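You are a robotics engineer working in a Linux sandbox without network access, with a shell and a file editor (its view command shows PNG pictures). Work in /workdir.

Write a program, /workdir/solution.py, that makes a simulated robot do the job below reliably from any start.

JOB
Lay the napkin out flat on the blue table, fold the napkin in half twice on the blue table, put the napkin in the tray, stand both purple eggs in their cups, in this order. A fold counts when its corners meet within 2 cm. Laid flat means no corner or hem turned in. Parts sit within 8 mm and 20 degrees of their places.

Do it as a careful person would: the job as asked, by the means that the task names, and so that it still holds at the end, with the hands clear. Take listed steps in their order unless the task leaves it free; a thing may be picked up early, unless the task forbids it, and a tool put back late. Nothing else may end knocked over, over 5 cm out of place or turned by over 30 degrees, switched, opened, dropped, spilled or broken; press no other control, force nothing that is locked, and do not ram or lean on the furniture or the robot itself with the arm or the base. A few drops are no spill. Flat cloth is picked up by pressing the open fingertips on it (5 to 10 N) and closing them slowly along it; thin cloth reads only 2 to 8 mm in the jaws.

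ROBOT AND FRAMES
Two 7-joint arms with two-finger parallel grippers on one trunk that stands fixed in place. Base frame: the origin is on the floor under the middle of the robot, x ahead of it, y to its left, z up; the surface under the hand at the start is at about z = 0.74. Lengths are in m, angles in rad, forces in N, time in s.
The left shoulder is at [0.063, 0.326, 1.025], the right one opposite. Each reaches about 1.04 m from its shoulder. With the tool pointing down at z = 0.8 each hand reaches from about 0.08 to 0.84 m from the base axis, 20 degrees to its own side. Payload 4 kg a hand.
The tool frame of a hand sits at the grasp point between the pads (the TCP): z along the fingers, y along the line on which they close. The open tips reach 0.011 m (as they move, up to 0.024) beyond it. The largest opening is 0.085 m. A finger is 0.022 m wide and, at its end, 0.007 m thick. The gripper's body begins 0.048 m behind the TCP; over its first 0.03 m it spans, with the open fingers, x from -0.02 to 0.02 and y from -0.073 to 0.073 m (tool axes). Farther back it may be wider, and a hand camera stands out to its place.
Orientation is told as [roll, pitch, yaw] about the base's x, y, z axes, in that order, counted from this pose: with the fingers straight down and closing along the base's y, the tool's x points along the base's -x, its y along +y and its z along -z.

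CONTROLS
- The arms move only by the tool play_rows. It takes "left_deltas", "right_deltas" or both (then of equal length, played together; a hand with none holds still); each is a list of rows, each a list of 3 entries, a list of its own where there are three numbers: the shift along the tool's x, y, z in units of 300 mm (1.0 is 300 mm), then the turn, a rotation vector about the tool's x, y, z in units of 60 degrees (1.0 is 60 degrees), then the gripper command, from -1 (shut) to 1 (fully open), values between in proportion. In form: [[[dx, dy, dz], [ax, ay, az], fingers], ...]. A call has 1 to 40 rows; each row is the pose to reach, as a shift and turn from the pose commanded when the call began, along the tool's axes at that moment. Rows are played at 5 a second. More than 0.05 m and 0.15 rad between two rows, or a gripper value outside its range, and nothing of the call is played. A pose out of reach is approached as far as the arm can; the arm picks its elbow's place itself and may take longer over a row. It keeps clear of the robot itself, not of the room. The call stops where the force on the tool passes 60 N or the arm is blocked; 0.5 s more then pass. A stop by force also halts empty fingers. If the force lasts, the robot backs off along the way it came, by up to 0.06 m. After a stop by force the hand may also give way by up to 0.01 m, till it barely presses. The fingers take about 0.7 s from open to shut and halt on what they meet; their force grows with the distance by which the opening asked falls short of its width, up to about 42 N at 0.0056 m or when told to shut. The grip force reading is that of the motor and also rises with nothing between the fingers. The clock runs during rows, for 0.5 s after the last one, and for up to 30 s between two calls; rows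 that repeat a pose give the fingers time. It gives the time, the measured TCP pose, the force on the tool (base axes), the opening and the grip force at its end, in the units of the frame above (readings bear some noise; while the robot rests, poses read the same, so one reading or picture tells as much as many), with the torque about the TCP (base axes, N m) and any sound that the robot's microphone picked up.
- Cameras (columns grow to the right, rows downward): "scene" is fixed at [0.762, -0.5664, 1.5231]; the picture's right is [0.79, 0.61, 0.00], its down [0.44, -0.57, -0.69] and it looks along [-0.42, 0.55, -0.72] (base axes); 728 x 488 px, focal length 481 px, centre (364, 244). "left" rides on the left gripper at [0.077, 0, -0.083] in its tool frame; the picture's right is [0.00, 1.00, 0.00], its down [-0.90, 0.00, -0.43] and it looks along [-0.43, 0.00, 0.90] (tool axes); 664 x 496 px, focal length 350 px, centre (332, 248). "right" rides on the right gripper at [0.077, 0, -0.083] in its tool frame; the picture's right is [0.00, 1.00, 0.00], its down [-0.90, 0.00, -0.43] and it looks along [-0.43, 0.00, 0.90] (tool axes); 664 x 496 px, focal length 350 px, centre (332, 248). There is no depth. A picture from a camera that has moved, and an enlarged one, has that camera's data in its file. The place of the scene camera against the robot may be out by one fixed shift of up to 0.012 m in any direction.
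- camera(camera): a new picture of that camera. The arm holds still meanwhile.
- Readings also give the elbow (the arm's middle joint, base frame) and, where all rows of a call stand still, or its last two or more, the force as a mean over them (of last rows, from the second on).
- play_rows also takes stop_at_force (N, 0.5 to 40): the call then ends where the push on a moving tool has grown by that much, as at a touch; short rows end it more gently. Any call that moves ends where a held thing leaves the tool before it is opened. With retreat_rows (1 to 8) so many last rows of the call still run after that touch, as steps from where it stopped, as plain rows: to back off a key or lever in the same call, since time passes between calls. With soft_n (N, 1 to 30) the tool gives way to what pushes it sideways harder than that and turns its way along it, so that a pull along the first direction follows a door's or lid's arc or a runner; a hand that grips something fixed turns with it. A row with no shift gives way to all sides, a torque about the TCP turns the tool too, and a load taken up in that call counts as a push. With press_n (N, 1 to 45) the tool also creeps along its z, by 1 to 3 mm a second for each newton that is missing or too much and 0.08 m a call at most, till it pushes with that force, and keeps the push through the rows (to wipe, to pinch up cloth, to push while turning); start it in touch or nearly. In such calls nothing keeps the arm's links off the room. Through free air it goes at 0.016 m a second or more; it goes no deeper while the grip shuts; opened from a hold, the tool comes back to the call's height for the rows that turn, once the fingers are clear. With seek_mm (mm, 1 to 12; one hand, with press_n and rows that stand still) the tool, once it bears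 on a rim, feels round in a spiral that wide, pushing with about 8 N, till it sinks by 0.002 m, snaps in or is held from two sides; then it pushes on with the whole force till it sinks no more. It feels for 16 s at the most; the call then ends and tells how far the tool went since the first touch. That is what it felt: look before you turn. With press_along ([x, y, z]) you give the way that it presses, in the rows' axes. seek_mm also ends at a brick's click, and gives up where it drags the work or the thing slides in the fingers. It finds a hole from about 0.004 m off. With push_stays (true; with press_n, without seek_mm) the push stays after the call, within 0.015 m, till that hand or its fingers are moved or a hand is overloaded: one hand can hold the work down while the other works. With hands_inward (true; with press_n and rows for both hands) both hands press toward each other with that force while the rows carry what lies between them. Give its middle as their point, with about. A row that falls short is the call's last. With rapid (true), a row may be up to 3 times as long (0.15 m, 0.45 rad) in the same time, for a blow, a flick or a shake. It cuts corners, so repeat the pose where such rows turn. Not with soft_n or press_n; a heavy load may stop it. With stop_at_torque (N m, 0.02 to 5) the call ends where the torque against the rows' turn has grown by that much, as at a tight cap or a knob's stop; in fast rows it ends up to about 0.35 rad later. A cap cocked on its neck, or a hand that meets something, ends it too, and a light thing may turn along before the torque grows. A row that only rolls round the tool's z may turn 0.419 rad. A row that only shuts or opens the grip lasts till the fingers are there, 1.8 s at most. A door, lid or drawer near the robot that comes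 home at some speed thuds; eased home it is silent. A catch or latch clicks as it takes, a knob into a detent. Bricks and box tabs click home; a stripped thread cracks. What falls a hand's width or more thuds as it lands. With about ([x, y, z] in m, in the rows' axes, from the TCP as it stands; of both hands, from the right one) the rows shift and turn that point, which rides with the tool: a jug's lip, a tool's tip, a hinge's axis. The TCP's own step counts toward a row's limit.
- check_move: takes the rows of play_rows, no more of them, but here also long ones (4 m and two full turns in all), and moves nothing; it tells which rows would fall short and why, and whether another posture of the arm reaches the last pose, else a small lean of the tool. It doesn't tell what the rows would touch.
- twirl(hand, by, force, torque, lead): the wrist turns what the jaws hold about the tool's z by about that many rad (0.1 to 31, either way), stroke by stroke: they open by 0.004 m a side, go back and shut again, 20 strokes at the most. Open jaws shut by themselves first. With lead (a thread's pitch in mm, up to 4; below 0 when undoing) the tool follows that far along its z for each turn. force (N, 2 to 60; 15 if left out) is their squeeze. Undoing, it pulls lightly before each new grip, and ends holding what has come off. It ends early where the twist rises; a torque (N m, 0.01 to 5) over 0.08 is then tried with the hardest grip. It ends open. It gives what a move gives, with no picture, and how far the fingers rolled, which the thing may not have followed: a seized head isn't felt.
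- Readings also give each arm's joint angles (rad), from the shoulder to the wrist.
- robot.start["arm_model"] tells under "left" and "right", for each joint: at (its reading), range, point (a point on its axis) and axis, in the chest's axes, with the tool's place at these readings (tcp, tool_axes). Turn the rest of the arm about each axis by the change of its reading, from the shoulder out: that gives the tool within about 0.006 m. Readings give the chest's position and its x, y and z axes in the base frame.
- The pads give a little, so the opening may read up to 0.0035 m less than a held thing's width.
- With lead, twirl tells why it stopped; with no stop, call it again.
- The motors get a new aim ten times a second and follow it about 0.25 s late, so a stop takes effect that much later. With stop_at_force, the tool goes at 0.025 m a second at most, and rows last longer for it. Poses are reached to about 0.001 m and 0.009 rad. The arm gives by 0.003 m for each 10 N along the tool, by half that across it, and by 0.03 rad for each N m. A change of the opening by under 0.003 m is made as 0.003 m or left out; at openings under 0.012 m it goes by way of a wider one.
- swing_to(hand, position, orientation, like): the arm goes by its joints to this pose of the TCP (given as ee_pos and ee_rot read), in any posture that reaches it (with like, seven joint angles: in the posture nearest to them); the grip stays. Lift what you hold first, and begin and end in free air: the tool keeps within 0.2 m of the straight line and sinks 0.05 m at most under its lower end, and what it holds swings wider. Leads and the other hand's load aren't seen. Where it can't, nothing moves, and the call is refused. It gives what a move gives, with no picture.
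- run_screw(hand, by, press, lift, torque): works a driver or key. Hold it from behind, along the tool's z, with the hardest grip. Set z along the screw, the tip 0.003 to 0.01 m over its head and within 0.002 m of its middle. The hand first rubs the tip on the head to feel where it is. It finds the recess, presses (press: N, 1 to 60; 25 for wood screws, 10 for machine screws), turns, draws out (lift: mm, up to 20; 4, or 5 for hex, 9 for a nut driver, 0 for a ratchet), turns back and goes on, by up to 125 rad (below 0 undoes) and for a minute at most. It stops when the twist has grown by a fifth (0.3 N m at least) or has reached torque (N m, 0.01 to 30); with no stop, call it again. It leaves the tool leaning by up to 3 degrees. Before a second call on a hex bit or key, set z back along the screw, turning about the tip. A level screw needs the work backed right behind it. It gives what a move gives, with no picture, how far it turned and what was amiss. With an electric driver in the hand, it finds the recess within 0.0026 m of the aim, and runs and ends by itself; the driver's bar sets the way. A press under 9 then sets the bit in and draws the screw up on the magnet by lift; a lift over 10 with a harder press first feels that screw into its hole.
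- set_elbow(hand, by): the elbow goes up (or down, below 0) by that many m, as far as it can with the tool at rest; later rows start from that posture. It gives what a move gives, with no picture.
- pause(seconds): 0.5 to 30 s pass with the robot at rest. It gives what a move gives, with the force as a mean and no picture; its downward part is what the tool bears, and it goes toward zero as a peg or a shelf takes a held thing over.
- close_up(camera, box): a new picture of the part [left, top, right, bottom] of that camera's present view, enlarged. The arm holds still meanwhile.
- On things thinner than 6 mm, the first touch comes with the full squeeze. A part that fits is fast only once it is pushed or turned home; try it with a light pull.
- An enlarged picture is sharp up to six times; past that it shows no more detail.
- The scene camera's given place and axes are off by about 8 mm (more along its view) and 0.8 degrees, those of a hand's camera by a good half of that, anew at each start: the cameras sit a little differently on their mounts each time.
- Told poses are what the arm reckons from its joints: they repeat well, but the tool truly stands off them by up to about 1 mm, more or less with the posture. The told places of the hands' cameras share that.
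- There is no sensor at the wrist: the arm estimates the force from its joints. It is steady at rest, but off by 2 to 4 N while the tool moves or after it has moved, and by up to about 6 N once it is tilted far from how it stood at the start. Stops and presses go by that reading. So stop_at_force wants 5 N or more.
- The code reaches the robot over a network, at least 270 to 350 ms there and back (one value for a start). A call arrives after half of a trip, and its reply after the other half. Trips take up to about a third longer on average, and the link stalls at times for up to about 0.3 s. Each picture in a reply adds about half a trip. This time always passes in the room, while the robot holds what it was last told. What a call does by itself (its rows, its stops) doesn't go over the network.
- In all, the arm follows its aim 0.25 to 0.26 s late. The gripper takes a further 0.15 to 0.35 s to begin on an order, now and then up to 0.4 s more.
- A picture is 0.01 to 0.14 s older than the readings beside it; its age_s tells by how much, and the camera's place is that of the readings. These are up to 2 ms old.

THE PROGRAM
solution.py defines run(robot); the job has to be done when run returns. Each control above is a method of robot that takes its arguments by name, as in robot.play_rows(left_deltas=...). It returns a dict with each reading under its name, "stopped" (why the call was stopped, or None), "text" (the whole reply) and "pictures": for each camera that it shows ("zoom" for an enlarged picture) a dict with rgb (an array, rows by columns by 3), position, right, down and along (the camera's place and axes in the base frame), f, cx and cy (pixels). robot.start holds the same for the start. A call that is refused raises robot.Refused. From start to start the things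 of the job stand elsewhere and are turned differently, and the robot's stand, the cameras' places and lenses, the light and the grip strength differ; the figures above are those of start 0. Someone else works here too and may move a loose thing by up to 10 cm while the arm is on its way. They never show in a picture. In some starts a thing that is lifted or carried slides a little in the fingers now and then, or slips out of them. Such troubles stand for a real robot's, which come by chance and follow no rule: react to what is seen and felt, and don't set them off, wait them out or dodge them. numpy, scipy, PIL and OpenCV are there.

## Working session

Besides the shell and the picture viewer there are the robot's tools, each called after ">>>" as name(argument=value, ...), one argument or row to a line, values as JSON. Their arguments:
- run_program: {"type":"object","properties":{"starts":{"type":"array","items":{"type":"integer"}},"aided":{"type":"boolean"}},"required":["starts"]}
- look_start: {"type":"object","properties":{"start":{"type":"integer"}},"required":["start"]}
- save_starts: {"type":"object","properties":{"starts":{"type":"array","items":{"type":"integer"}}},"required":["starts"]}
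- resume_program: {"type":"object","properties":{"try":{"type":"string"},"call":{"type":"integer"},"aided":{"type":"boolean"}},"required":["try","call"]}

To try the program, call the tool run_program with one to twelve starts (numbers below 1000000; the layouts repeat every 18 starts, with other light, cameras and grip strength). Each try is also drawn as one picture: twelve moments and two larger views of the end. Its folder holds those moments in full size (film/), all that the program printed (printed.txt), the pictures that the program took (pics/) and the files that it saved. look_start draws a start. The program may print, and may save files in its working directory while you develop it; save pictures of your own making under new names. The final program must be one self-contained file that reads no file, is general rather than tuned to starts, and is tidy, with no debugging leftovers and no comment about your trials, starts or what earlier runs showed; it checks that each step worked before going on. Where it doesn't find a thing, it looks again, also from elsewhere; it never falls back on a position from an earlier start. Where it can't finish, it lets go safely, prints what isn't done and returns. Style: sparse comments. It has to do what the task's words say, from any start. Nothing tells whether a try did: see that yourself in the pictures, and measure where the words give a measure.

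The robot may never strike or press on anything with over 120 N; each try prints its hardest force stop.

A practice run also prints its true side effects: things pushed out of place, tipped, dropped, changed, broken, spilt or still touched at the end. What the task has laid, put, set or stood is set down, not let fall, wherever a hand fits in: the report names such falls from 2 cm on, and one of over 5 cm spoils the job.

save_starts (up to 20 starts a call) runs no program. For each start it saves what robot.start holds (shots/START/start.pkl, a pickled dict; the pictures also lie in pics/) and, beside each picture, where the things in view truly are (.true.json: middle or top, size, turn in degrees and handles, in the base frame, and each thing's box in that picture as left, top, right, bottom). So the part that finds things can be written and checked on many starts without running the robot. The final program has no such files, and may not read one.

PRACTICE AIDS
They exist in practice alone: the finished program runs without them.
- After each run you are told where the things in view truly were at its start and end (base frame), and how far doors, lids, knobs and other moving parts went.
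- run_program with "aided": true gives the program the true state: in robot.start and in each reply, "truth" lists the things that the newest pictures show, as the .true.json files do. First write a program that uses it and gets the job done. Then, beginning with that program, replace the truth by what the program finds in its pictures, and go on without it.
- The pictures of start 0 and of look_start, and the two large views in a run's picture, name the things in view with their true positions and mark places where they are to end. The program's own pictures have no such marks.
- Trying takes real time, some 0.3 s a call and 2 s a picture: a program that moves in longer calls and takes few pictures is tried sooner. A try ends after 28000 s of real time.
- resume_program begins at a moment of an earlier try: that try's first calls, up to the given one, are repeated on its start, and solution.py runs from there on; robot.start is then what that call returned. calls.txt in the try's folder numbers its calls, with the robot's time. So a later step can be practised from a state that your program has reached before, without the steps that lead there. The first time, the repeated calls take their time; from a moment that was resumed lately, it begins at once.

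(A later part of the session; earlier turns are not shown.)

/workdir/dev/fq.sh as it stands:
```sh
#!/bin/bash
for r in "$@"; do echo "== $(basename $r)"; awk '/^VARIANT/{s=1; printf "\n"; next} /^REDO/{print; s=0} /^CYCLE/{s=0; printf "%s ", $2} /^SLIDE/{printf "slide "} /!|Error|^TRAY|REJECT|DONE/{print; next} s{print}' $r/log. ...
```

>>> run_program(
  starts=[18,19,20,21,22,23,24,25,26,28,29,31],
  aided=true,
)

```text
start 18: the program ran to its end; ended at 283 s after 98 calls; force stops 0; side effects: none; picture: runs/076_start18/film.png
truly, at the start (base frame, m): napkin middle [0.569, 0.157, 0.756], its own corners [[0.532, 0.148, 0.741], [0.465, 0.186, 0.754], [0.565, 0.277, 0.741], [0.7, 0.075, 0.741]], 31% lying open; blue table top [0.597, 0.298, 0.74], turned 90.0 degrees; breakfast tray top [0.452, -0.18, 0.745], turned -90.0 degrees; purple egg middle [0.382, -0.395, 0.775], turned 90.0 degrees; purple egg middle [0.45, -0.395, 0.775], turned 90.0 degrees; double egg cup middle [0.575, -0.18, 0.76], turned 90.0 degrees; tray middle [0.452, -0.18, 0.75], turned -90.0 degrees; drying stand middle [0.416, -0.395, 0.747], turned 180.0 degrees; green iced cake middle [0.417, 0.5, 0.752], turned -175.0 degrees
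truly, at the end (base frame, m): napkin middle [0.457, -0.179, 0.749], its own corners [[0.388, -0.087, 0.757], [0.388, -0.076, 0.747], [0.394, -0.073, 0.748], [0.423, -0.086, 0.748]], 25% lying open; blue table top [0.597, 0.298, 0.74], turned 90.0 degrees; breakfast tray top [0.452, -0.181, 0.745], turned -90.0 degrees; purple egg middle [0.382, -0.395, 0.775], turned 90.0 degrees; purple egg middle [0.45, -0.395, 0.775], turned 90.0 degrees; green iced cake middle [0.417, 0.5, 0.752], turned -175.0 degrees; pink cake box right lid wing middle [0.624, 0.602, 0.741], turned to 0.0 degrees (shut 90.0, open 0.0)
truly, parts that move: pink cake box right back ear turns from 90 (shut) to 0 (open) degrees: 0 at the start, 0 to 0 on the way, 0 at the end; pink cake box right side turns from 90 (shut) to 0 (open) degrees: 0 at the start, 0 to 0 on the way, 0 at the end; pink cake box right lid wing turns from 90 (shut) to 0 (open) degrees: 0 at the start, 0 to 0 on the way, 0 at the end; pink cake box right front ear turns from 90 (shut) to 0 (open) degrees: -0 at the start, -0 to -0 on the way, -0 at the end

start 19: the program ran to its end; ended at 263 s after 91 calls; force stops 0; side effects: none; picture: runs/076_start19/film.png
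truly, at the start (base frame, m): napkin middle [0.592, 0.152, 0.757], its own corners [[0.576, 0.114, 0.741], [0.488, 0.175, 0.751], [0.522, 0.257, 0.741], [0.732, 0.102, 0.741]], 31% lying open; blue table top [0.597, 0.248, 0.74], turned 90.0 degrees; breakfast tray top [0.452, -0.23, 0.745], turned -90.0 degrees; purple egg middle [0.346, -0.41, 0.761], turned 173.0 degrees; purple egg middle [0.666, -0.392, 0.761], turned 59.0 degrees; tray middle [0.452, -0.23, 0.75], turned -90.0 degrees; double egg cup middle [0.575, -0.23, 0.76], turned 90.0 degrees; drying stand middle [0.487, -0.415, 0.747], turned -180.0 degrees
truly, at the end (base frame, m): napkin middle [0.379, 0.23, 0.744], its own corners [[0.303, 0.315, 0.751], [0.3, 0.317, 0.741], [0.299, 0.32, 0.741], [0.302, 0.324, 0.746]], 26% lying open; blue table top [0.597, 0.248, 0.74], turned 90.0 degrees; breakfast tray top [0.452, -0.23, 0.745], turned -90.0 degrees; purple egg middle [0.346, -0.41, 0.761], turned 173.0 degrees; purple egg middle [0.666, -0.392, 0.761], turned 59.0 degrees; tray middle [0.452, -0.23, 0.75], turned -90.0 degrees; double egg cup middle [0.575, -0.23, 0.76], turned 90.0 degrees; drying stand middle [0.487, -0.415, 0.747], turned -180.0 degrees
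truly, parts that move: pink cake box right side turns from 90 (shut) to 0 (open) degrees: 0 at the start, 0 to 0 on the way, 0 at the end; pink cake box right back ear turns from 90 (shut) to 0 (open) degrees: 0 at the start, 0 to 0 on the way, 0 at the end; pink cake box right front ear turns from 90 (shut) to 0 (open) degrees: -0 at the start, -0 to -0 on the way, -0 at the end; pink cake box right lid wing turns from 90 (shut) to 0 (open) degrees: 0 at the start, 0 to 0 on the way, 0 at the end; pink cake box lid turns from 90 (shut) to 0 (open) degrees: -0 at the start, -0 to -0 on the way, -0 at the end; pink cake box lid flap turns from 90 (shut) to 0 (open) degrees: 0 at the start, 0 to 0 on the way, 0 at the end

start 20: the program ran to its end; ended at 267 s after 90 calls; force stops 0; side effects: none; picture: runs/076_start20/film.png
truly, at the start (base frame, m): napkin middle [0.42, 0.152, 0.759], its own corners [[0.364, 0.134, 0.741], [0.317, 0.146, 0.758], [0.375, 0.243, 0.741], [0.597, 0.137, 0.741]], 29% lying open; blue table top [0.547, 0.248, 0.74], turned 90.0 degrees; breakfast tray top [0.402, -0.23, 0.745], turned -90.0 degrees; purple egg middle [0.417, -0.407, 0.775], turned 88.0 degrees; purple egg middle [0.484, -0.41, 0.775], turned 88.0 degrees; double egg cup middle [0.525, -0.23, 0.76], turned 90.0 degrees; tray middle [0.402, -0.23, 0.75], turned -90.0 degrees; drying stand middle [0.451, -0.408, 0.747], turned 178.0 degrees; green iced cake middle [0.367, 0.45, 0.752], turned -175.0 degrees
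truly, at the end (base frame, m): napkin middle [0.407, -0.228, 0.749], its own corners [[0.344, -0.133, 0.75], [0.337, -0.126, 0.746], [0.341, -0.126, 0.747], [0.375, -0.134, 0.748]], 26% lying open; blue table top [0.547, 0.248, 0.74], turned 90.0 degrees; breakfast tray top [0.402, -0.23, 0.745], turned -90.0 degrees; purple egg middle [0.417, -0.407, 0.775], turned 88.0 degrees; purple egg middle [0.484, -0.41, 0.775], turned 88.0 degrees; green iced cake middle [0.367, 0.45, 0.752], turned -175.0 degrees; pink cake box right side middle [0.4, 0.542, 0.741], turned to 0.0 degrees (shut 90.0, open 0.0); pink cake box right back ear middle [0.488, 0.542, 0.741], turned to 0.0 degrees (shut 90.0, open 0.0); pink cake box right front ear middle [0.31, 0.542, 0.741], turned to -0.0 degrees (shut 90.0, open 0.0); pink cake box middle [0.4, 0.65, 0.741], turned -90.0 degrees; pink cake box right lid wing middle [0.574, 0.552, 0.741], turned to 0.0 degrees (shut 90.0, open 0.0); pink cake box back wall middle [0.488, 0.65, 0.741], turned to -0.0 degrees (shut 90.0, open 0.0); pink cake box front wall middle [0.312, 0.65, 0.741], turned to -0.0 degrees (shut 90.0, open 0.0); pink cake box wall top middle [0.287, 0.65, 0.741], turned to -0.0 degrees (shut 90.0, open 0.0); pink cake box lid middle [0.571, 0.65, 0.741], turned to -0.0 degrees (shut 90.0, open 0.0); pink cake box inner wall middle [0.262, 0.65, 0.741], turned to 0.0 degrees (shut 90.0, open 0.0)
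truly, parts that move: pink cake box right back ear turns from 90 (shut) to 0 (open) degrees: 0 at the start, 0 to 0 on the way, 0 at the end; pink cake box right side turns from 90 (shut) to 0 (open) degrees: 0 at the start, 0 to 0 on the way, 0 at the end; pink cake box right front ear turns from 90 (shut) to 0 (open) degrees: -0 at the start, -0 to -0 on the way, -0 at the end; pink cake box right lid wing turns from 90 (shut) to 0 (open) degrees: 0 at the start, 0 to 0 on the way, 0 at the end; pink cake box back wall turns from 90 (shut) to 0 (open) degrees: -0 at the start, -0 to -0 on the way, -0 at the end; pink cake box front wall turns from 90 (shut) to 0 (open) degrees: -0 at the start, -0 to -0 on the way, -0 at the end; pink cake box wall top turns from 90 (shut) to 0 (open) degrees: -0 at the start, -0 to -0 on the way, -0 at the end; pink cake box lid turns from 90 (shut) to 0 (open) degrees: -0 at the start, -0 to -0 on the way, -0 at the end

start 21: the program ran to its end; ended at 224 s after 81 calls; force stops 0; side effects: none; picture: runs/076_start21/film.png
truly, at the start (base frame, m): napkin middle [0.646, 0.212, 0.756], its own corners [[0.609, 0.199, 0.741], [0.552, 0.261, 0.751], [0.631, 0.322, 0.741], [0.769, 0.108, 0.742]], 32% lying open; blue table top [0.697, 0.348, 0.74], turned 90.0 degrees; breakfast tray top [0.552, -0.13, 0.745], turned -90.0 degrees; purple egg middle [0.442, -0.31, 0.761], turned -150.0 degrees; purple egg middle [0.77, -0.295, 0.761], turned 133.0 degrees; green iced cake middle [0.517, 0.55, 0.752], turned -175.0 degrees; drying stand middle [0.587, -0.315, 0.747], turned -180.0 degrees; tray middle [0.552, -0.13, 0.75], turned -90.0 degrees
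truly, at the end (base frame, m): napkin middle [0.444, 0.319, 0.744], its own corners [[0.355, 0.399, 0.746], [0.379, 0.411, 0.741], [0.359, 0.406, 0.741], [0.358, 0.407, 0.742]], 26% lying open; blue table top [0.697, 0.348, 0.74], turned 90.0 degrees; breakfast tray top [0.552, -0.13, 0.745], turned -90.0 degrees; purple egg middle [0.442, -0.31, 0.761], turned -150.0 degrees; purple egg middle [0.77, -0.295, 0.761], turned 133.0 degrees; tray middle [0.552, -0.13, 0.75], turned -90.0 degrees; drying stand middle [0.587, -0.315, 0.747], turned -180.0 degrees; double egg cup middle [0.675, -0.13, 0.76], turned 90.0 degrees
truly, parts that move: pink cake box right back ear turns from 90 (shut) to 0 (open) degrees: 0 at the start, 0 to 0 on the way, 0 at the end; pink cake box right side turns from 90 (shut) to 0 (open) degrees: 0 at the start, 0 to 0 on the way, 0 at the end; pink cake box right lid wing turns from 90 (shut) to 0 (open) degrees: 0 at the start, 0 to 0 on the way, 0 at the end; pink cake box right front ear turns from 90 (shut) to 0 (open) degrees: -0 at the start, -0 to -0 on the way, -0 at the end; pink cake box back wall turns from 90 (shut) to 0 (open) degrees: -0 at the start, -0 to -0 on the way, -0 at the end; pink cake box lid turns from 90 (shut) to 0 (open) degrees: -0 at the start, -0 to -0 on the way, -0 at the end; pink cake box front wall turns from 90 (shut) to 0 (open) degrees: -0 at the start, -0 to -0 on the way, -0 at the end; pink cake box lid flap turns from 90 (shut) to 0 (open) degrees: 0 at the start, 0 to 0 on the way, 0 at the end

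start 22: the program ran to its end; ended at 335 s after 119 calls; force stops 0; side effects: none; picture: runs/076_start22/film.png
truly, at the start (base frame, m): napkin middle [0.582, 0.205, 0.757], its own corners [[0.572, 0.151, 0.74], [0.495, 0.159, 0.745], [0.526, 0.286, 0.742], [0.756, 0.202, 0.743]], 34% lying open; blue table top [0.647, 0.248, 0.74], turned 90.0 degrees; breakfast tray top [0.502, -0.23, 0.745], turned -90.0 degrees; purple egg middle [0.716, -0.437, 0.761], turned 69.0 degrees; purple egg middle [0.542, -0.404, 0.775], turned 88.0 degrees; green iced cake middle [0.467, 0.45, 0.752], turned -175.0 degrees; drying stand middle [0.508, -0.403, 0.747], turned 178.0 degrees
truly, at the end (base frame, m): napkin middle [0.411, 0.147, 0.742], its own corners [[0.339, -0.033, 0.744], [0.301, 0.306, 0.748], [0.311, 0.308, 0.745], [0.365, -0.039, 0.741]], 51% lying open; blue table top [0.647, 0.248, 0.74], turned 90.0 degrees; breakfast tray top [0.502, -0.23, 0.745], turned -90.0 degrees; purple egg middle [0.716, -0.437, 0.761], turned 69.0 degrees; purple egg middle [0.542, -0.404, 0.775], turned 88.0 degrees; tray middle [0.502, -0.23, 0.75], turned -90.0 degrees; drying stand middle [0.508, -0.403, 0.747], turned 178.0 degrees; double egg cup middle [0.625, -0.23, 0.76], turned 90.0 degrees
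truly, parts that move: pink cake box right front ear turns from 90 (shut) to 0 (open) degrees: -0 at the start, -0 to -0 on the way, -0 at the end; pink cake box right side turns from 90 (shut) to 0 (open) degrees: 0 at the start, 0 to 0 on the way, 0 at the end; pink cake box right back ear turns from 90 (shut) to 0 (open) degrees: 0 at the start, 0 to 0 on the way, 0 at the end; pink cake box right lid wing turns from 90 (shut) to 0 (open) degrees: 0 at the start, 0 to 0 on the way, 0 at the end; pink cake box back wall turns from 90 (shut) to 0 (open) degrees: -0 at the start, -0 to -0 on the way, -0 at the end; pink cake box front wall turns from 90 (shut) to 0 (open) degrees: -0 at the start, -0 to -0 on the way, -0 at the end; pink cake box wall top turns from 90 (shut) to 0 (open) degrees: -0 at the start, -0 to -0 on the way, -0 at the end; pink cake box lid turns from 90 (shut) to 0 (open) degrees: -0 at the start, -0 to -0 on the way, -0 at the end

start 23: the program ran to its end; ended at 332 s after 115 calls; force stops 0; side effects: none; picture: runs/076_start23/film.png
truly, at the start (base frame, m): napkin middle [0.564, 0.33, 0.757], its own corners [[0.537, 0.293, 0.741], [0.465, 0.333, 0.766], [0.503, 0.449, 0.741], [0.707, 0.273, 0.741]], 32% lying open; blue table top [0.597, 0.348, 0.74], turned 90.0 degrees; breakfast tray top [0.452, -0.13, 0.745], turned -90.0 degrees; purple egg middle [0.4, -0.347, 0.761], turned -173.0 degrees; purple egg middle [0.607, -0.322, 0.775], turned 83.0 degrees; tray middle [0.452, -0.13, 0.75], turned -90.0 degrees; double egg cup middle [0.575, -0.13, 0.76], turned 90.0 degrees; drying stand middle [0.573, -0.318, 0.747], turned 173.0 degrees; green iced cake middle [0.417, 0.55, 0.752], turned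 -175.0 degrees
truly, at the end (base frame, m): napkin middle [0.454, -0.131, 0.749], its own corners [[0.373, -0.044, 0.75], [0.369, -0.043, 0.747], [0.369, -0.041, 0.746], [0.379, -0.053, 0.754]], 25% lying open; blue table top [0.597, 0.348, 0.74], turned 90.0 degrees; breakfast tray top [0.452, -0.13, 0.745], turned -90.0 degrees; purple egg middle [0.4, -0.347, 0.761], turned -173.0 degrees; purple egg middle [0.607, -0.322, 0.775], turned 83.0 degrees; green iced cake middle [0.417, 0.55, 0.752], turned -175.0 degrees; pink cake box right side middle [0.45, 0.642, 0.741], turned to 0.0 degrees (shut 90.0, open 0.0); pink cake box right front ear middle [0.36, 0.642, 0.741], turned to -0.0 degrees (shut 90.0, open 0.0); pink cake box right back ear middle [0.538, 0.642, 0.741], turned to 0.0 degrees (shut 90.0, open 0.0); pink cake box middle [0.45, 0.75, 0.741], turned -90.0 degrees; pink cake box front wall middle [0.362, 0.75, 0.741], turned to -0.0 degrees (shut 90.0, open 0.0); pink cake box wall top middle [0.337, 0.75, 0.741], turned to -0.0 degrees (shut 90.0, open 0.0); pink cake box inner wall middle [0.312, 0.75, 0.741], turned to 0.0 degrees (shut 90.0, open 0.0); pink cake box back wall middle [0.538, 0.75, 0.741], turned to -0.0 degrees (shut 90.0, open 0.0); pink cake box right lid wing middle [0.624, 0.652, 0.741], turned to 0.0 degrees (shut 90.0, open 0.0); pink cake box lid middle [0.621, 0.75, 0.741], turned to -0.0 degrees (shut 90.0, open 0.0)
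truly, parts that move: pink cake box right side turns from 90 (shut) to 0 (open) degrees: 0 at the start, 0 to 0 on the way, 0 at the end; pink cake box right back ear turns from 90 (shut) to 0 (open) degrees: 0 at the start, 0 to 0 on the way, 0 at the end; pink cake box right front ear turns from 90 (shut) to 0 (open) degrees: -0 at the start, -0 to -0 on the way, -0 at the end; pink cake box right lid wing turns from 90 (shut) to 0 (open) degrees: 0 at the start, 0 to 0 on the way, 0 at the end; pink cake box back wall turns from 90 (shut) to 0 (open) degrees: -0 at the start, -0 to -0 on the way, -0 at the end; pink cake box lid turns from 90 (shut) to 0 (open) degrees: -0 at the start, -0 to -0 on the way, -0 at the end; pink cake box front wall turns from 90 (shut) to 0 (open) degrees: -0 at the start, -0 to -0 on the way, -0 at the end; pink cake box lid flap turns from 90 (shut) to 0 (open) degrees: 0 at the start, 0 to 0 on the way, 0 at the end

start 24: the program ran to its end; ended at 361 s after 128 calls; force stops 0; side effects: none; picture: runs/076_start24/film.png
truly, at the start (base frame, m): napkin middle [0.6, 0.177, 0.758], its own corners [[0.583, 0.143, 0.74], [0.505, 0.174, 0.763], [0.535, 0.305, 0.741], [0.743, 0.147, 0.741]], 31% lying open; blue table top [0.647, 0.248, 0.74], turned 90.0 degrees; breakfast tray top [0.502, -0.23, 0.745], turned -90.0 degrees; purple egg middle [0.56, -0.408, 0.775], turned 86.0 degrees; purple egg middle [0.426, -0.396, 0.761], turned 177.0 degrees; tray middle [0.502, -0.23, 0.75], turned -90.0 degrees; double egg cup middle [0.625, -0.23, 0.76], turned 90.0 degrees; green iced cake middle [0.467, 0.45, 0.752], turned -175.0 degrees; drying stand middle [0.594, -0.41, 0.747], turned 176.0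 degrees; pink cake box right side middle [0.5, 0.542, 0.741], turned to 0.0 degrees (shut 90.0, open 0.0); pink cake box right front ear middle [0.41, 0.542, 0.741], turned to -0.0 degrees (shut 90.0, open 0.0); pink cake box right back ear middle [0.588, 0.542, 0.741], turned to 0.0 degrees (shut 90.0, open 0.0)
truly, at the end (base frame, m): napkin middle [0.409, 0.159, 0.742], its own corners [[0.342, -0.021, 0.753], [0.3, 0.311, 0.741], [0.318, 0.334, 0.743], [0.34, -0.018, 0.741]], 49% lying open; blue table top [0.647, 0.248, 0.74], turned 90.0 degrees; breakfast tray top [0.502, -0.23, 0.745], turned -90.0 degrees; purple egg middle [0.56, -0.408, 0.775], turned 86.0 degrees; purple egg middle [0.426, -0.396, 0.761], turned 177.0 degrees; tray middle [0.502, -0.23, 0.75], turned -90.0 degrees; double egg cup middle [0.625, -0.23, 0.76], turned 90.0 degrees; drying stand middle [0.594, -0.41, 0.747], turned 176.0 degrees
truly, parts that move: pink cake box right side turns from 90 (shut) to 0 (open) degrees: 0 at the start, 0 to 0 on the way, 0 at the end; pink cake box right front ear turns from 90 (shut) to 0 (open) degrees: -0 at the start, -0 to -0 on the way, -0 at the end; pink cake box right back ear turns from 90 (shut) to 0 (open) degrees: 0 at the start, 0 to 0 on the way, 0 at the end; pink cake box right lid wing turns from 90 (shut) to 0 (open) degrees: 0 at the start, 0 to 0 on the way, 0 at the end; pink cake box back wall turns from 90 (shut) to 0 (open) degrees: -0 at the start, -0 to -0 on the way, -0 at the end; pink cake box front wall turns from 90 (shut) to 0 (open) degrees: -0 at the start, -0 to -0 on the way, -0 at the end; pink cake box wall top turns from 90 (shut) to 0 (open) degrees: -0 at the start, -0 to -0 on the way, -0 at the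 end; pink cake box lid turns from 90 (shut) to 0 (open) degrees: -0 at the start, -0 to -0 on the way, -0 at the end

start 25: the program ran to its end; ended at 168 s after 57 calls; force stops 0; side effects: none; picture: runs/076_start25/film.png
truly, at the start (base frame, m): napkin middle [0.612, 0.094, 0.756], its own corners [[0.587, 0.067, 0.741], [0.505, 0.114, 0.745], [0.572, 0.199, 0.743], [0.76, 0.044, 0.741]], 32% lying open; blue table top [0.647, 0.248, 0.74], turned 90.0 degrees; breakfast tray top [0.502, -0.23, 0.745], turned -90.0 degrees; purple egg middle [0.47, -0.421, 0.761], turned -141.0 degrees; purple egg middle [0.656, -0.428, 0.775], turned 85.0 degrees; tray middle [0.502, -0.23, 0.75], turned -90.0 degrees; double egg cup middle [0.625, -0.23, 0.76], turned 90.0 degrees; drying stand middle [0.622, -0.425, 0.747], turned 175.0 degrees; green iced cake middle [0.467, 0.45, 0.752], turned -175.0 degrees
truly, at the end (base frame, m): napkin middle [0.434, 0.135, 0.742], its own corners [[0.348, -0.038, 0.741], [0.381, 0.313, 0.741], [0.349, 0.311, 0.747], [0.315, -0.02, 0.744]], 54% lying open; blue table top [0.647, 0.248, 0.74], turned 90.0 degrees; breakfast tray top [0.502, -0.23, 0.745], turned -90.0 degrees; purple egg middle [0.47, -0.421, 0.761], turned -141.0 degrees; purple egg middle [0.656, -0.428, 0.775], turned 85.0 degrees; tray middle [0.502, -0.23, 0.75], turned -90.0 degrees; double egg cup middle [0.625, -0.23, 0.76], turned 90.0 degrees; drying stand middle [0.622, -0.425, 0.747], turned 175.0 degrees
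truly, parts that move: pink cake box right front ear turns from 90 (shut) to 0 (open) degrees: -0 at the start, -0 to -0 on the way, -0 at the end; pink cake box right side turns from 90 (shut) to 0 (open) degrees: 0 at the start, 0 to 0 on the way, 0 at the end; pink cake box right back ear turns from 90 (shut) to 0 (open) degrees: 0 at the start, 0 to 0 on the way, 0 at the end; pink cake box right lid wing turns from 90 (shut) to 0 (open) degrees: 0 at the start, 0 to 0 on the way, 0 at the end; pink cake box back wall turns from 90 (shut) to 0 (open) degrees: -0 at the start, -0 to -0 on the way, -0 at the end; pink cake box front wall turns from 90 (shut) to 0 (open) degrees: -0 at the start, -0 to -0 on the way, -0 at the end; pink cake box wall top turns from 90 (shut) to 0 (open) degrees: -0 at the start, -0 to -0 on the way, -0 at the end; pink cake box lid turns from 90 (shut) to 0 (open) degrees: -0 at the start, -0 to -0 on the way, -0 at the end

start 26: the program ran to its end; ended at 193 s after 72 calls; force stops 0; side effects: none; picture: runs/076_start26/film.png
truly, at the start (base frame, m): napkin middle [0.644, 0.104, 0.758], its own corners [[0.614, 0.079, 0.741], [0.556, 0.111, 0.785], [0.623, 0.203, 0.741], [0.796, 0.065, 0.741]], 34% lying open; blue table top [0.647, 0.198, 0.74], turned 90.0 degrees; breakfast tray top [0.502, -0.28, 0.745], turned -90.0 degrees; purple egg middle [0.443, -0.467, 0.775], turned 90.0 degrees; purple egg middle [0.778, -0.415, 0.761], turned 90.0 degrees; green iced cake middle [0.467, 0.4, 0.752], turned -175.0 degrees; drying stand middle [0.477, -0.467, 0.747], turned -180.0 degrees
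truly, at the end (base frame, m): napkin middle [0.456, 0.044, 0.742], its own corners [[0.371, -0.136, 0.743], [0.371, 0.218, 0.742], [0.367, 0.216, 0.745], [0.378, -0.129, 0.753]], 50% lying open; blue table top [0.647, 0.198, 0.74], turned 90.0 degrees; breakfast tray top [0.502, -0.28, 0.745], turned -90.0 degrees; purple egg middle [0.443, -0.467, 0.775], turned 90.0 degrees; purple egg middle [0.778, -0.415, 0.761], turned 90.0 degrees; tray middle [0.502, -0.28, 0.75], turned -90.0 degrees; drying stand middle [0.477, -0.467, 0.747], turned -180.0 degrees; double egg cup middle [0.625, -0.28, 0.76], turned 90.0 degrees
truly, parts that move: pink cake box right front ear turns from 90 (shut) to 0 (open) degrees: -0 at the start, -0 to -0 on the way, -0 at the end; pink cake box right side turns from 90 (shut) to 0 (open) degrees: 0 at the start, 0 to 0 on the way, 0 at the end; pink cake box right back ear turns from 90 (shut) to 0 (open) degrees: 0 at the start, 0 to 0 on the way, 0 at the end; pink cake box right lid wing turns from 90 (shut) to 0 (open) degrees: 0 at the start, 0 to 0 on the way, 0 at the end; pink cake box back wall turns from 90 (shut) to 0 (open) degrees: -0 at the start, -0 to -0 on the way, -0 at the end; pink cake box lid turns from 90 (shut) to 0 (open) degrees: -0 at the start, -0 to -0 on the way, -0 at the end; pink cake box lid flap turns from 90 (shut) to 0 (open) degrees: 0 at the start, 0 to 0 on the way, 0 at the end; pink cake box front wall turns from 90 (shut) to 0 (open) degrees: -0 at the start, -0 to -0 on the way, -0 at the end

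start 28: the program ran to its end; ended at 277 s after 98 calls; force stops 0; side effects: none; picture: runs/076_start28/film.png
truly, at the start (base frame, m): napkin middle [0.544, 0.262, 0.756], its own corners [[0.505, 0.252, 0.741], [0.444, 0.294, 0.748], [0.549, 0.363, 0.741], [0.69, 0.18, 0.743]], 33% lying open; blue table top [0.547, 0.348, 0.74], turned 90.0 degrees; breakfast tray top [0.402, -0.13, 0.745], turned -90.0 degrees; purple egg middle [0.353, -0.31, 0.775], turned 70.0 degrees; purple egg middle [0.65, -0.268, 0.761], turned 25.0 degrees; double egg cup middle [0.525, -0.13, 0.76], turned 90.0 degrees; tray middle [0.402, -0.13, 0.75], turned -90.0 degrees; drying stand middle [0.384, -0.322, 0.747], turned 160.0 degrees; green iced cake middle [0.367, 0.55, 0.752], turned -175.0 degrees
truly, at the end (base frame, m): napkin middle [0.407, -0.129, 0.75], its own corners [[0.348, -0.026, 0.752], [0.354, -0.024, 0.753], [0.348, -0.02, 0.746], [0.342, -0.037, 0.755]], 25% lying open; blue table top [0.547, 0.348, 0.74], turned 90.0 degrees; breakfast tray top [0.402, -0.13, 0.745], turned -90.0 degrees; purple egg middle [0.353, -0.31, 0.775], turned 70.0 degrees; purple egg middle [0.65, -0.268, 0.761], turned 25.0 degrees; green iced cake middle [0.367, 0.55, 0.752], turned -175.0 degrees; pink cake box right side middle [0.4, 0.642, 0.741], turned to 0.0 degrees (shut 90.0, open 0.0); pink cake box right back ear middle [0.488, 0.642, 0.741], turned to 0.0 degrees (shut 90.0, open 0.0); pink cake box right front ear middle [0.31, 0.642, 0.741], turned to -0.0 degrees (shut 90.0, open 0.0); pink cake box middle [0.4, 0.75, 0.741], turned -90.0 degrees; pink cake box right lid wing middle [0.574, 0.652, 0.741], turned to 0.0 degrees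 (shut 90.0, open 0.0); pink cake box back wall middle [0.489, 0.75, 0.741], turned to -0.0 degrees (shut 90.0, open 0.0); pink cake box front wall middle [0.312, 0.75, 0.741], turned to -0.0 degrees (shut 90.0, open 0.0); pink cake box wall top middle [0.287, 0.75, 0.741], turned to -0.0 degrees (shut 90.0, open 0.0); pink cake box lid middle [0.572, 0.75, 0.741], turned to -0.0 degrees (shut 90.0, open 0.0); pink cake box inner wall middle [0.263, 0.75, 0.741], turned to 0.0 degrees (shut 90.0, open 0.0)
truly, parts that move: pink cake box right back ear turns from 90 (shut) to 0 (open) degrees: 0 at the start, 0 to 0 on the way, 0 at the end; pink cake box right lid wing turns from 90 (shut) to 0 (open) degrees: 0 at the start, 0 to 0 on the way, 0 at the end; pink cake box right side turns from 90 (shut) to 0 (open) degrees: 0 at the start, 0 to 0 on the way, 0 at the end; pink cake box right front ear turns from 90 (shut) to 0 (open) degrees: -0 at the start, -0 to -0 on the way, -0 at the end; pink cake box lid turns from 90 (shut) to 0 (open) degrees: -0 at the start, -0 to -0 on the way, -0 at the end; pink cake box back wall turns from 90 (shut) to 0 (open) degrees: -0 at the start, -0 to -0 on the way, -0 at the end; pink cake box lid flap turns from 90 (shut) to 0 (open) degrees: 0 at the start, 0 to 0 on the way, 0 at the end; pink cake box front wall turns from 90 (shut) to 0 (open) degrees: -0 at the start, -0 to -0 on the way, -0 at the end

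start 29: the program ran to its end; ended at 442 s after 159 calls; force stops 0; side effects: none; picture: runs/076_start29/film.png
truly, at the start (base frame, m): napkin middle [0.651, 0.239, 0.758], its own corners [[0.611, 0.213, 0.74], [0.546, 0.241, 0.747], [0.625, 0.327, 0.741], [0.813, 0.186, 0.741]], 35% lying open; breakfast tray top [0.502, -0.18, 0.745], turned -90.0 degrees; purple egg middle [0.714, -0.316, 0.761], turned 108.0 degrees; purple egg middle [0.354, -0.361, 0.761], turned -4.0 degrees; green iced cake middle [0.467, 0.5, 0.752], turned -175.0 degrees; drying stand middle [0.537, -0.365, 0.747], turned -180.0 degrees
truly, at the end (base frame, m): napkin middle [0.395, 0.163, 0.742], its own corners [[0.304, -0.012, 0.741], [0.316, 0.339, 0.741], [0.312, 0.341, 0.752], [0.392, 0.017, 0.746]], 50% lying open; blue table top [0.647, 0.298, 0.74], turned 90.0 degrees; breakfast tray top [0.502, -0.18, 0.745], turned -90.0 degrees; purple egg middle [0.714, -0.316, 0.761], turned 108.0 degrees; purple egg middle [0.354, -0.361, 0.761], turned -4.0 degrees; tray middle [0.502, -0.18, 0.75], turned -90.0 degrees; drying stand middle [0.537, -0.365, 0.747], turned -180.0 degrees; double egg cup middle [0.625, -0.18, 0.76], turned 90.0 degrees
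truly, parts that move: pink cake box right back ear turns from 90 (shut) to 0 (open) degrees: 0 at the start, 0 to 0 on the way, 0 at the end; pink cake box right lid wing turns from 90 (shut) to 0 (open) degrees: 0 at the start, 0 to 0 on the way, 0 at the end; pink cake box right side turns from 90 (shut) to 0 (open) degrees: 0 at the start, 0 to 0 on the way, 0 at the end; pink cake box right front ear turns from 90 (shut) to 0 (open) degrees: -0 at the start, -0 to -0 on the way, -0 at the end; pink cake box lid turns from 90 (shut) to 0 (open) degrees: -0 at the start, -0 to -0 on the way, -0 at the end; pink cake box back wall turns from 90 (shut) to 0 (open) degrees: -0 at the start, -0 to -0 on the way, -0 at the end; pink cake box lid flap turns from 90 (shut) to 0 (open) degrees: 0 at the start, 0 to 0 on the way, 0 at the end; pink cake box front wall turns from 90 (shut) to 0 (open) degrees: -0 at the start, -0 to -0 on the way, -0 at the end

start 31: the program ran to its end; ended at 237 s after 84 calls; force stops 0; side effects: none; picture: runs/076_start31/film.png
truly, at the start (base frame, m): napkin middle [0.632, 0.196, 0.759], its own corners [[0.617, 0.163, 0.74], [0.539, 0.171, 0.757], [0.574, 0.299, 0.741], [0.742, 0.216, 0.741]], 29% lying open; blue table top [0.647, 0.298, 0.74], turned 90.0 degrees; breakfast tray top [0.502, -0.18, 0.745], turned -90.0 degrees; purple egg middle [0.402, -0.371, 0.761], turned -127.0 degrees; purple egg middle [0.586, -0.405, 0.775], turned 89.0 degrees; tray middle [0.502, -0.18, 0.75], turned -90.0 degrees; double egg cup middle [0.625, -0.18, 0.76], turned 90.0 degrees; drying stand middle [0.552, -0.405, 0.747], turned 179.0 degrees; green iced cake middle [0.467, 0.5, 0.752], turned -175.0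 degrees
truly, at the end (base frame, m): napkin middle [0.452, 0.255, 0.744], its own corners [[0.362, 0.33, 0.744], [0.373, 0.344, 0.741], [0.374, 0.343, 0.743], [0.385, 0.332, 0.743]], 26% lying open; blue table top [0.647, 0.298, 0.74], turned 90.0 degrees; breakfast tray top [0.502, -0.18, 0.745], turned -90.0 degrees; purple egg middle [0.402, -0.371, 0.761], turned -127.0 degrees; purple egg middle [0.586, -0.405, 0.775], turned 89.0 degrees; tray middle [0.502, -0.18, 0.75], turned -90.0 degrees; double egg cup middle [0.625, -0.18, 0.76], turned 90.0 degrees; drying stand middle [0.552, -0.405, 0.747], turned 179.0 degrees
truly, parts that move: pink cake box right side turns from 90 (shut) to 0 (open) degrees: 0 at the start, 0 to 0 on the way, 0 at the end; pink cake box right back ear turns from 90 (shut) to 0 (open) degrees: 0 at the start, 0 to 0 on the way, 0 at the end; pink cake box right front ear turns from 90 (shut) to 0 (open) degrees: -0 at the start, -0 to -0 on the way, -0 at the end; pink cake box right lid wing turns from 90 (shut) to 0 (open) degrees: 0 at the start, 0 to 0 on the way, 0 at the end; pink cake box front wall turns from 90 (shut) to 0 (open) degrees: -0 at the start, -0 to -0 on the way, -0 at the end; pink cake box wall top turns from 90 (shut) to 0 (open) degrees: -0 at the start, -0 to -0 on the way, -0 at the end; pink cake box inner wall turns from 90 (shut) to 0 (open) degrees: 0 at the start, 0 to 0 on the way, 0 at the end
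```

```bash
cd /workdir/dev; F='^w|^slide|@(carried|look|lifted|swept)|FOLD|MEND|corner|missed|lost|!|Error|TRAY|REDO|REJECT|DONE|bare|pinch' ./fq.sh ../runs/076_start*
```

```text
== 076_start18

w1 w1 w-1 
  pinch 184.9 [(l 0.03,0 0.0019),(r 0.02,-0 0.0019)]
  @carried [-49,-6,11] [-44,-9,6] B [2,3,1] [-2,3,0] [0.0019,0.0019]
  @look [-12,-8,17] [-7,-2,16] B [2,2,0] [1,4,0] FOLD 198.9 0.5 gap [18,22]  l 177 6 0.82 [0,2]  r 176 0 0.86 [-3,1]  l 177 6 0.82 [0,2]  r 176 0 0.86 [-3,1]
  pinch 206.8 [(l 0.01,-0.03 0.0072)]
  @lifted [-261,-33,94] [-261,-8,71] B [0,0,0] [0,-1,1] [0.0061]
  bare 0.5539 [-0.1996,-0.1882,-0.1831,-0.1757]
  @carried [-35,-34,25] [-36,-4,6] B [6,-1,1] [6,7,-13] [0.0064]
  @look [6,-30,7] [-16,-3,18] B [6,-1,1] [6,6,-15] FOLD 220.5 0.26 gap 36  l [176,177,180,181] 2 0.19 False
  @look [8,-30,1] [-1,4,7] B [6,-1,1] [7,7,-16] FOLD 234 0.26 gap 35  l [176,183,180,179] 7 0.94 [0,-8]
  pinch 255.1 [(r 0.01,0.01 0.0019)]
TRAY 282.7 gap 36 0.25 true off [5,2] seen [8,6]
REJECT
== 076_start19

w1 w-1 
  pinch 178.7 [(l 0.02,0 0.0044),(r 0.03,-0 0.0056)]
  @carried [-38,1,16] [-43,-15,12] B [0,3,0] [2,3,0] [0.0024,0.002]
  @look [-47,-1,13] [-46,-15,12] B [1,3,0] [2,3,0] FOLD 192.5 0.5 gap [49,50]  l 175 5 0.72 False  r 177 2 0.64 False MEND [left,right] [left,right]
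  @swept [3,0,1] [6,-9,2] B [1,4,0] [13,-3,0]
  @look [3,-1,1] [5,-8,3] B [1,4,0] [14,-4,0] FOLD 224.9 0.51 gap [3,10]  l 179 3 0.97 [-1,-2]  r 178 3 0.98 [-3,6]
  pinch 232.6 [(l 0,-0.02 0.0068)]
  @lifted [-257,-7,93] [-261,-5,72] B [0,0,0] [0,0,0] [0.0044]
  bare 0.55 [-0.1996,-0.1857,-0.1796,-0.1713]
  @carried [-29,-11,32] [-39,-5,13] B [4,0,0] [6,-1,-1] [0.0044]
  @look [4,-4,14] [-22,-5,19] B [5,0,0] [7,-2,-1] FOLD 248.8 0.26 gap 32  l [179,178,183,181] 3 0.68 False
  @look [7,-2,5] [-2,-3,10] B [5,0,0] [7,-2,-1] FOLD 262 0.26 gap 12  l [178,178,184,181] 3 0.65 False REDO 262
== 076_start20

w1 w-1 slide 
  pinch 162.4 [(l 0.02,0.01 0.0017),(r 0.01,-0 0.0033)]
  @carried [-36,0,14] [-42,-3,7] B [3,4,0] [9,2,1] [0.0017,0.002]
  @look [-9,-1,14] [-3,-2,13] B [4,4,0] [10,2,0] FOLD 176.7 0.51 gap [13,17]  l 178 5 0.8 [0,0]  r 177 1 0.96 [-2,2]  l 178 5 0.8 [0,0]  r 177 1 0.96 [-2,2]
  pinch 184.8 [(l -0,-0.03 0.0059)]
  @lifted [-260,-34,95] [-266,-8,72] B [-2,0,0] [-1,1,-1] [0.0056]
  bare 0.4823 [-0.2021,-0.1857,-0.1787,-0.1699]
  @carried [-31,-34,27] [-38,-6,8] B [4,-1,0] [5,6,-14] [0.0056]
  @look [8,-28,6] [-1,-5,14] B [4,-1,0] [6,6,-14] FOLD 199.3 0.26 gap 30  l [181,180,183,181] 5 0.7 False
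  @look [8,-30,2] [1,-2,7] B [4,0,0] [5,6,-14] FOLD 211.7 0.26 gap 31  l [180,181,184,180] 7 0.99 [1,-8]
  pinch 241.9 [(r 0,0 0.0017)]
TRAY 266.9 gap 39 0.26 true off [5,2] seen [7,4]  l [171,168,172,174] 4 0.34 False
REJECT
== 076_start21

w1 slide 
  pinch 131.1 [(l 0.02,0 0.0048),(r 0.02,-0.51 0.002)]
  @carried [-42,10,8] [-31,-17,17] B [1,3,0] [8,4,0] [0.0015,0.002]
  @look [-45,6,7] [-42,-18,19] B [0,3,0] [9,4,0] FOLD 144.6 0.48 gap [46,49]  l 169 0 0.66 False  r 174 1 0.7 False MEND [left,right] [left,right]
  @swept [19,8,5] [5,-4,3] B [3,2,0] [8,5,0]
  @look [19,8,5] [5,-4,2] B [3,2,0] [8,5,0] FOLD 179.4 0.5 gap [7,21]  l 180 6 0.96 [-4,-6]  r 175 2 0.92 [-6,5]
  pinch 187.6 [(l -0,-0.03 0.0041)]
  @lifted [-265,4,102] [-287,-5,72] B [0,0,0] [0,0,0] [0.0041]
  bare 0.4866 [-0.2521,-0.2376,-0.2306,-0.2198]
  @carried [-45,14,30] [-50,12,17] B [4,-2,0] [6,-1,0] [0.0041]
  @look [-4,16,10] [-20,14,22] B [8,-2,0] [11,-1,-2] FOLD 207.1 0.26 gap 33  l [177,182,180,176] 5 0.29 False
  @look [-3,21,1] [-11,24,5] B [8,-2,0] [11,-1,-5] FOLD 223.1 0.26 gap 27  l [177,181,179,175] 5 0.4 False REDO 223.1
== 076_start22

w1 w-1 w1T w1 
  pinch 287.6 [(l 0.03,-0 0.0021),(r 0.03,-0.02 0.0033)]
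  @carried [-34,16,20] [-8,-6,10] B [3,0,-1] [-3,3,-1] [0.0021,0.0021]
  @look [-41,4,4] [1,-6,16] B [3,2,0] [-4,4,-3] FOLD 301.1 0.46 gap [17,42]  l 165 1 0.29 False  r 163 2 0.37 False MEND [left,right] [left,right]
  @swept [10,2,3] [26,-4,3] B [52,11,-8] [-12,8,-10]
  @look [10,2,3] [26,-5,3] B [52,11,-8] [-12,8,-10] FOLD 334.8 0.51 gap [11,27]  l 173 9 -0.22 False  r 185 10 0.96 [-4,10]  l 173 9 -0.22 False  r 185 10 0.96 [-4,10]  l 173 9 -0.22 False  r 185 10 0.96 [-4,10] REDO 334.8
== 076_start23

w1 w-1T slide 
  pinch 202.2 [(l 0.03,0.01 0.0016),(r 0.02,-0.06 0.0016)]
  @carried [-26,18,31] [-10,-23,37] B [-1,2,0] [-4,3,0] [0.0016,0.0016]
  @look [1,0,4] [4,-11,7] B [1,2,-5] [-4,3,0] FOLD 215.8 0.5 gap [4,14]  l 178 3 0.95 [-1,-3]  r 174 2 0.69 False MEND [right] [right]
  @swept [1,0,4] [5,-8,0] B [1,2,-5] [-5,4,0]
  @look [1,0,4] [5,-8,0] B [1,2,-5] [-5,4,0] FOLD 244.3 0.5 gap [4,9]  l 177 3 0.95 [-1,-3]  r 177 6 0.95 [-1,10]
  pinch 252 [(l -0,-0.03 0.0109)]
  @lifted [-264,-3,93] [-276,-28,67] B [-1,-1,0] [-1,-1,0] [0.0109]
  bare 0.4583 [-0.2216,-0.2058,-0.1983,-0.1875]
  @carried [-8,-1,20] [-44,-26,19] B [0,-1,-2] [1,0,-4] [0.0112]
   ! 264.9 left hand out of reach,approached as far as the arm can: row 4 (row 4: joint 1,6 at its end (1 is at the shoulder); short by 0.019 m and 0 rad)
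  @look [1,0,6] [-15,-15,26] B [0,-1,-2] [1,0,-5] FOLD 268.3 0.26 gap 34  l [179,176,178,181] 2 0.3 False
  @look [1,0,6] [-2,-9,9] B [0,-1,-2] [1,0,-5] FOLD 280.7 0.26 gap 14  l [178,176,179,181] 2 0.9 [5,-8]
  pinch 303.8 [(r -0,-0 0.0031)]
TRAY 330.9 gap 18 0.25 true off [2,-1] seen [6,-0]  l [159,176,173,164] 6 0.4 False
REJECT
== 076_start24

w1 w1 w-1T 
  pinch 222.4 [(l 0.02,-0 0.0077),(r 0.02,-0.02 0.0017)]
   ! 224.2 stopped in row 5 (left hand): the held thing left the tool; the commanded pose is now the measured one
  lost [0,0.0017]
  missed [0,0.0017]
  @look [-348,45,0] [-313,27,7] B [-40,-27,-1] [-2,-25,0] FOLD 237.9 0.93 gap [314,341] REDO 237.9
slide 
  pinch 315.2 [(l 0.01,0.01 0.0017),(r 0.01,-0 0.0017)]
  @carried [-44,17,24] [-27,-7,14] B [17,-5,1] [-11,-5,0] [0.0019,0.0017]
  @look [1,17,3] [-1,-1,12] B [18,-5,1] [-11,-6,0] FOLD 329.9 0.49 gap [12,17]  l 167 1 0.51 False  r 179 4 0.97 [3,1] MEND [left] [left]
  @swept [16,24,-2] [-2,3,12] B [32,-4,-7] [-12,-5,0]
  @look [16,24,-2] [-2,3,12] B [32,-4,-7] [-12,-5,0] FOLD 360.6 0.49 gap [13,29]  l 165 5 0.2 False  r 180 5 0.97 [4,0]  l 165 5 0.2 False  r 180 5 0.97 [4,0]  l 165 5 0.2 False  r 180 5 0.97 [4,0] REDO 360.6
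== 076_start25

w1 
  pinch 117.3 [(l 0.01,-0 0.0016),(r 0.02,-0.11 0.002)]
  @carried [-36,2,19] [-29,-28,24] B [-2,4,0] [-8,9,0] [0.0016,0.002]
  @look [-64,4,19] [-37,-44,25] B [-7,4,0] [-7,8,0] FOLD 131.6 0.46 gap [63,67]  l 161 2 0.65 False  r 161 2 0.34 False MEND [left,right] [left,right]
  @swept [32,3,6] [34,-18,3] B [-5,4,-1] [12,8,0]
  @look [32,3,6] [33,-17,3] B [-5,4,-1] [13,7,0] FOLD 167.2 0.54 gap [33,38]  l 186 4 0.97 [20,-1]  r 193 15 0.98 [27,7]  l 186 4 0.97 [20,-1]  r 193 15 0.98 [27,7]  l 186 4 0.97 [20,-1]  r 193 15 0.98 [27,7] REDO 167.2
== 076_start26

w1 w1 
  pinch 145.9 [(l 0.03,-0 0.0076),(r 0.03,-0 0.0063)]
  @carried [-36,7,6] [-51,-13,6] B [1,2,0] [9,1,-3] [0.0021,0.0021]
  @look [-2,7,16] [-7,-7,10] B [1,1,0] [9,1,-3] FOLD 161.9 0.51 gap [14,18]  l 174 1 0.53 False  r 179 1 0.72 [4,2] MEND [left] [left]
  @swept [4,2,3] [-7,-7,10] B [-3,0,-1] [9,1,-3]
  @look [4,2,3] [-7,-7,10] B [-2,0,-1] [9,1,-3] FOLD 192.7 0.5 gap [5,14]  l 174 1 0.94 [-5,-1]  r 179 1 0.7 False  l 174 1 0.94 [-5,-1]  r 179 1 0.7 False  l 174 1 0.94 [-5,-1]  r 179 1 0.7 False REDO 192.7
== 076_start28

w1 w-1T 
  pinch 185.2 [(l 0.02,0.01 0.0016),(r 0.01,-0.17 0.0048)]
  @carried [-18,8,18] [-45,-6,8] B [-10,-7,0] [2,-6,0] [0.0016,0.0019]
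  @look [-7,4,9] [0,-3,8] B [10,-6,-9] [0,-4,0] FOLD 198.9 0.51 gap [9,12]  l 179 2 0.97 [7,-3]  r 176 1 0.98 [-4,2]  l 179 2 0.97 [7,-3]  r 176 1 0.98 [-4,2]
  pinch 206.8 [(l 0,-0.03 0.0067)]
  @lifted [-269,-7,102] [-284,-10,87] B [0,0,0] [0,0,0] [0.0053]
  bare 0.5914 [-0.2007,-0.1835,-0.178,-0.1678]
  @carried [-45,-7,32] [-63,-10,11] B [5,-1,0] [5,-1,0] [0.0056]
  @look [-6,2,8] [-19,2,20] B [5,-1,0] [5,0,-1] FOLD 220.4 0.26 gap 28  l [178,182,179,180] 5 0.77 [1,-11]
  @look [-6,3,5] [-13,10,9] B [5,-1,0] [6,1,-4] FOLD 233.7 0.26 gap 18  l [179,186,179,180] 7 0.98 [0,-9]
  pinch 249.3 [(r 0.11,-0.16 0.0024)]
TRAY 276.7 gap 20 0.25 true off [5,1] seen [6,3]  l [169,174,177,169] 8 0.11 False
REJECT
== 076_start29

w1 w-1 w1    ! 110.7 stopped in row 5 (left hand): the force on the tool changed by as much as was asked; the commanded pose now lies on the rows line,as far along as the tool got
w-1 w-1 w1 w-1 slide 
  pinch 389.4 [(l 0.01,0.01 0.0053),(r 0.02,-0.13 0.0021)]
  @carried [-29,-2,4] [-79,-30,10] B [-4,5,0] [31,-2,0] [0.0021,0.0021]
  @look [-9,0,21] [-88,-26,2] B [-3,6,0] [32,0,0] FOLD 406.9 0.5 gap [23,92]  l 175 4 0.63 False  r 166 1 0.56 False MEND [left,right] [left,right]
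  @swept [3,-2,11] [-88,-27,3] B [-5,5,0] [30,1,0]
  @look [4,-2,11] [-90,-22,5] B [-5,5,0] [31,1,0] FOLD 441.1 0.5 gap [12,93]  l 176 1 0.94 [-4,0]  r 168 2 0.54 False  l 176 1 0.94 [-4,0]  r 168 2 0.54 False  l 176 1 0.94 [-4,0]  r 168 2 0.54 False REDO 441.1
== 076_start31

w-1 w1 w-1 
  pinch 186.3 [(l 0.03,0 0.0067),(r 0.02,-0.27 0.0019)]
  @carried [-29,4,11] [-46,-8,7] B [1,-1,0] [3,0,0] [0.0019,0.0019]
  @look [-7,5,17] [-5,-1,11] B [2,0,0] [4,0,0] FOLD 200 0.5 gap [12,19]  l 178 2 0.82 [-1,-3]  r 176 3 0.95 [-2,2]  l 178 2 0.82 [-1,-3]  r 176 3 0.95 [-2,2]
  pinch 207.7 [(l 0,-0.03 0.0056)]
  @lifted [-258,-22,94] [-300,-23,78] B [-1,0,0] [-1,0,0] [0.0024]
  bare 0.55 [-0.2107,-0.2008,-0.1948,-0.1824]
  @carried [-13,-24,13] [-35,-21,40] B [1,-1,0] [5,5,-13] [0.0032]
  @look [-10,-20,2] [-14,-2,19] B [4,-1,0] [8,5,-13] FOLD 224 0.25 gap 25  l [172,184,182,180] 8 0.91 [4,-14]
  @look [-12,-12,2] [-14,11,3] B [4,-1,0] [8,5,-15] FOLD 236.5 0.26 gap 23  l [170,192,185,178] 16 0.94 [3,-17] REDO 236.5
```

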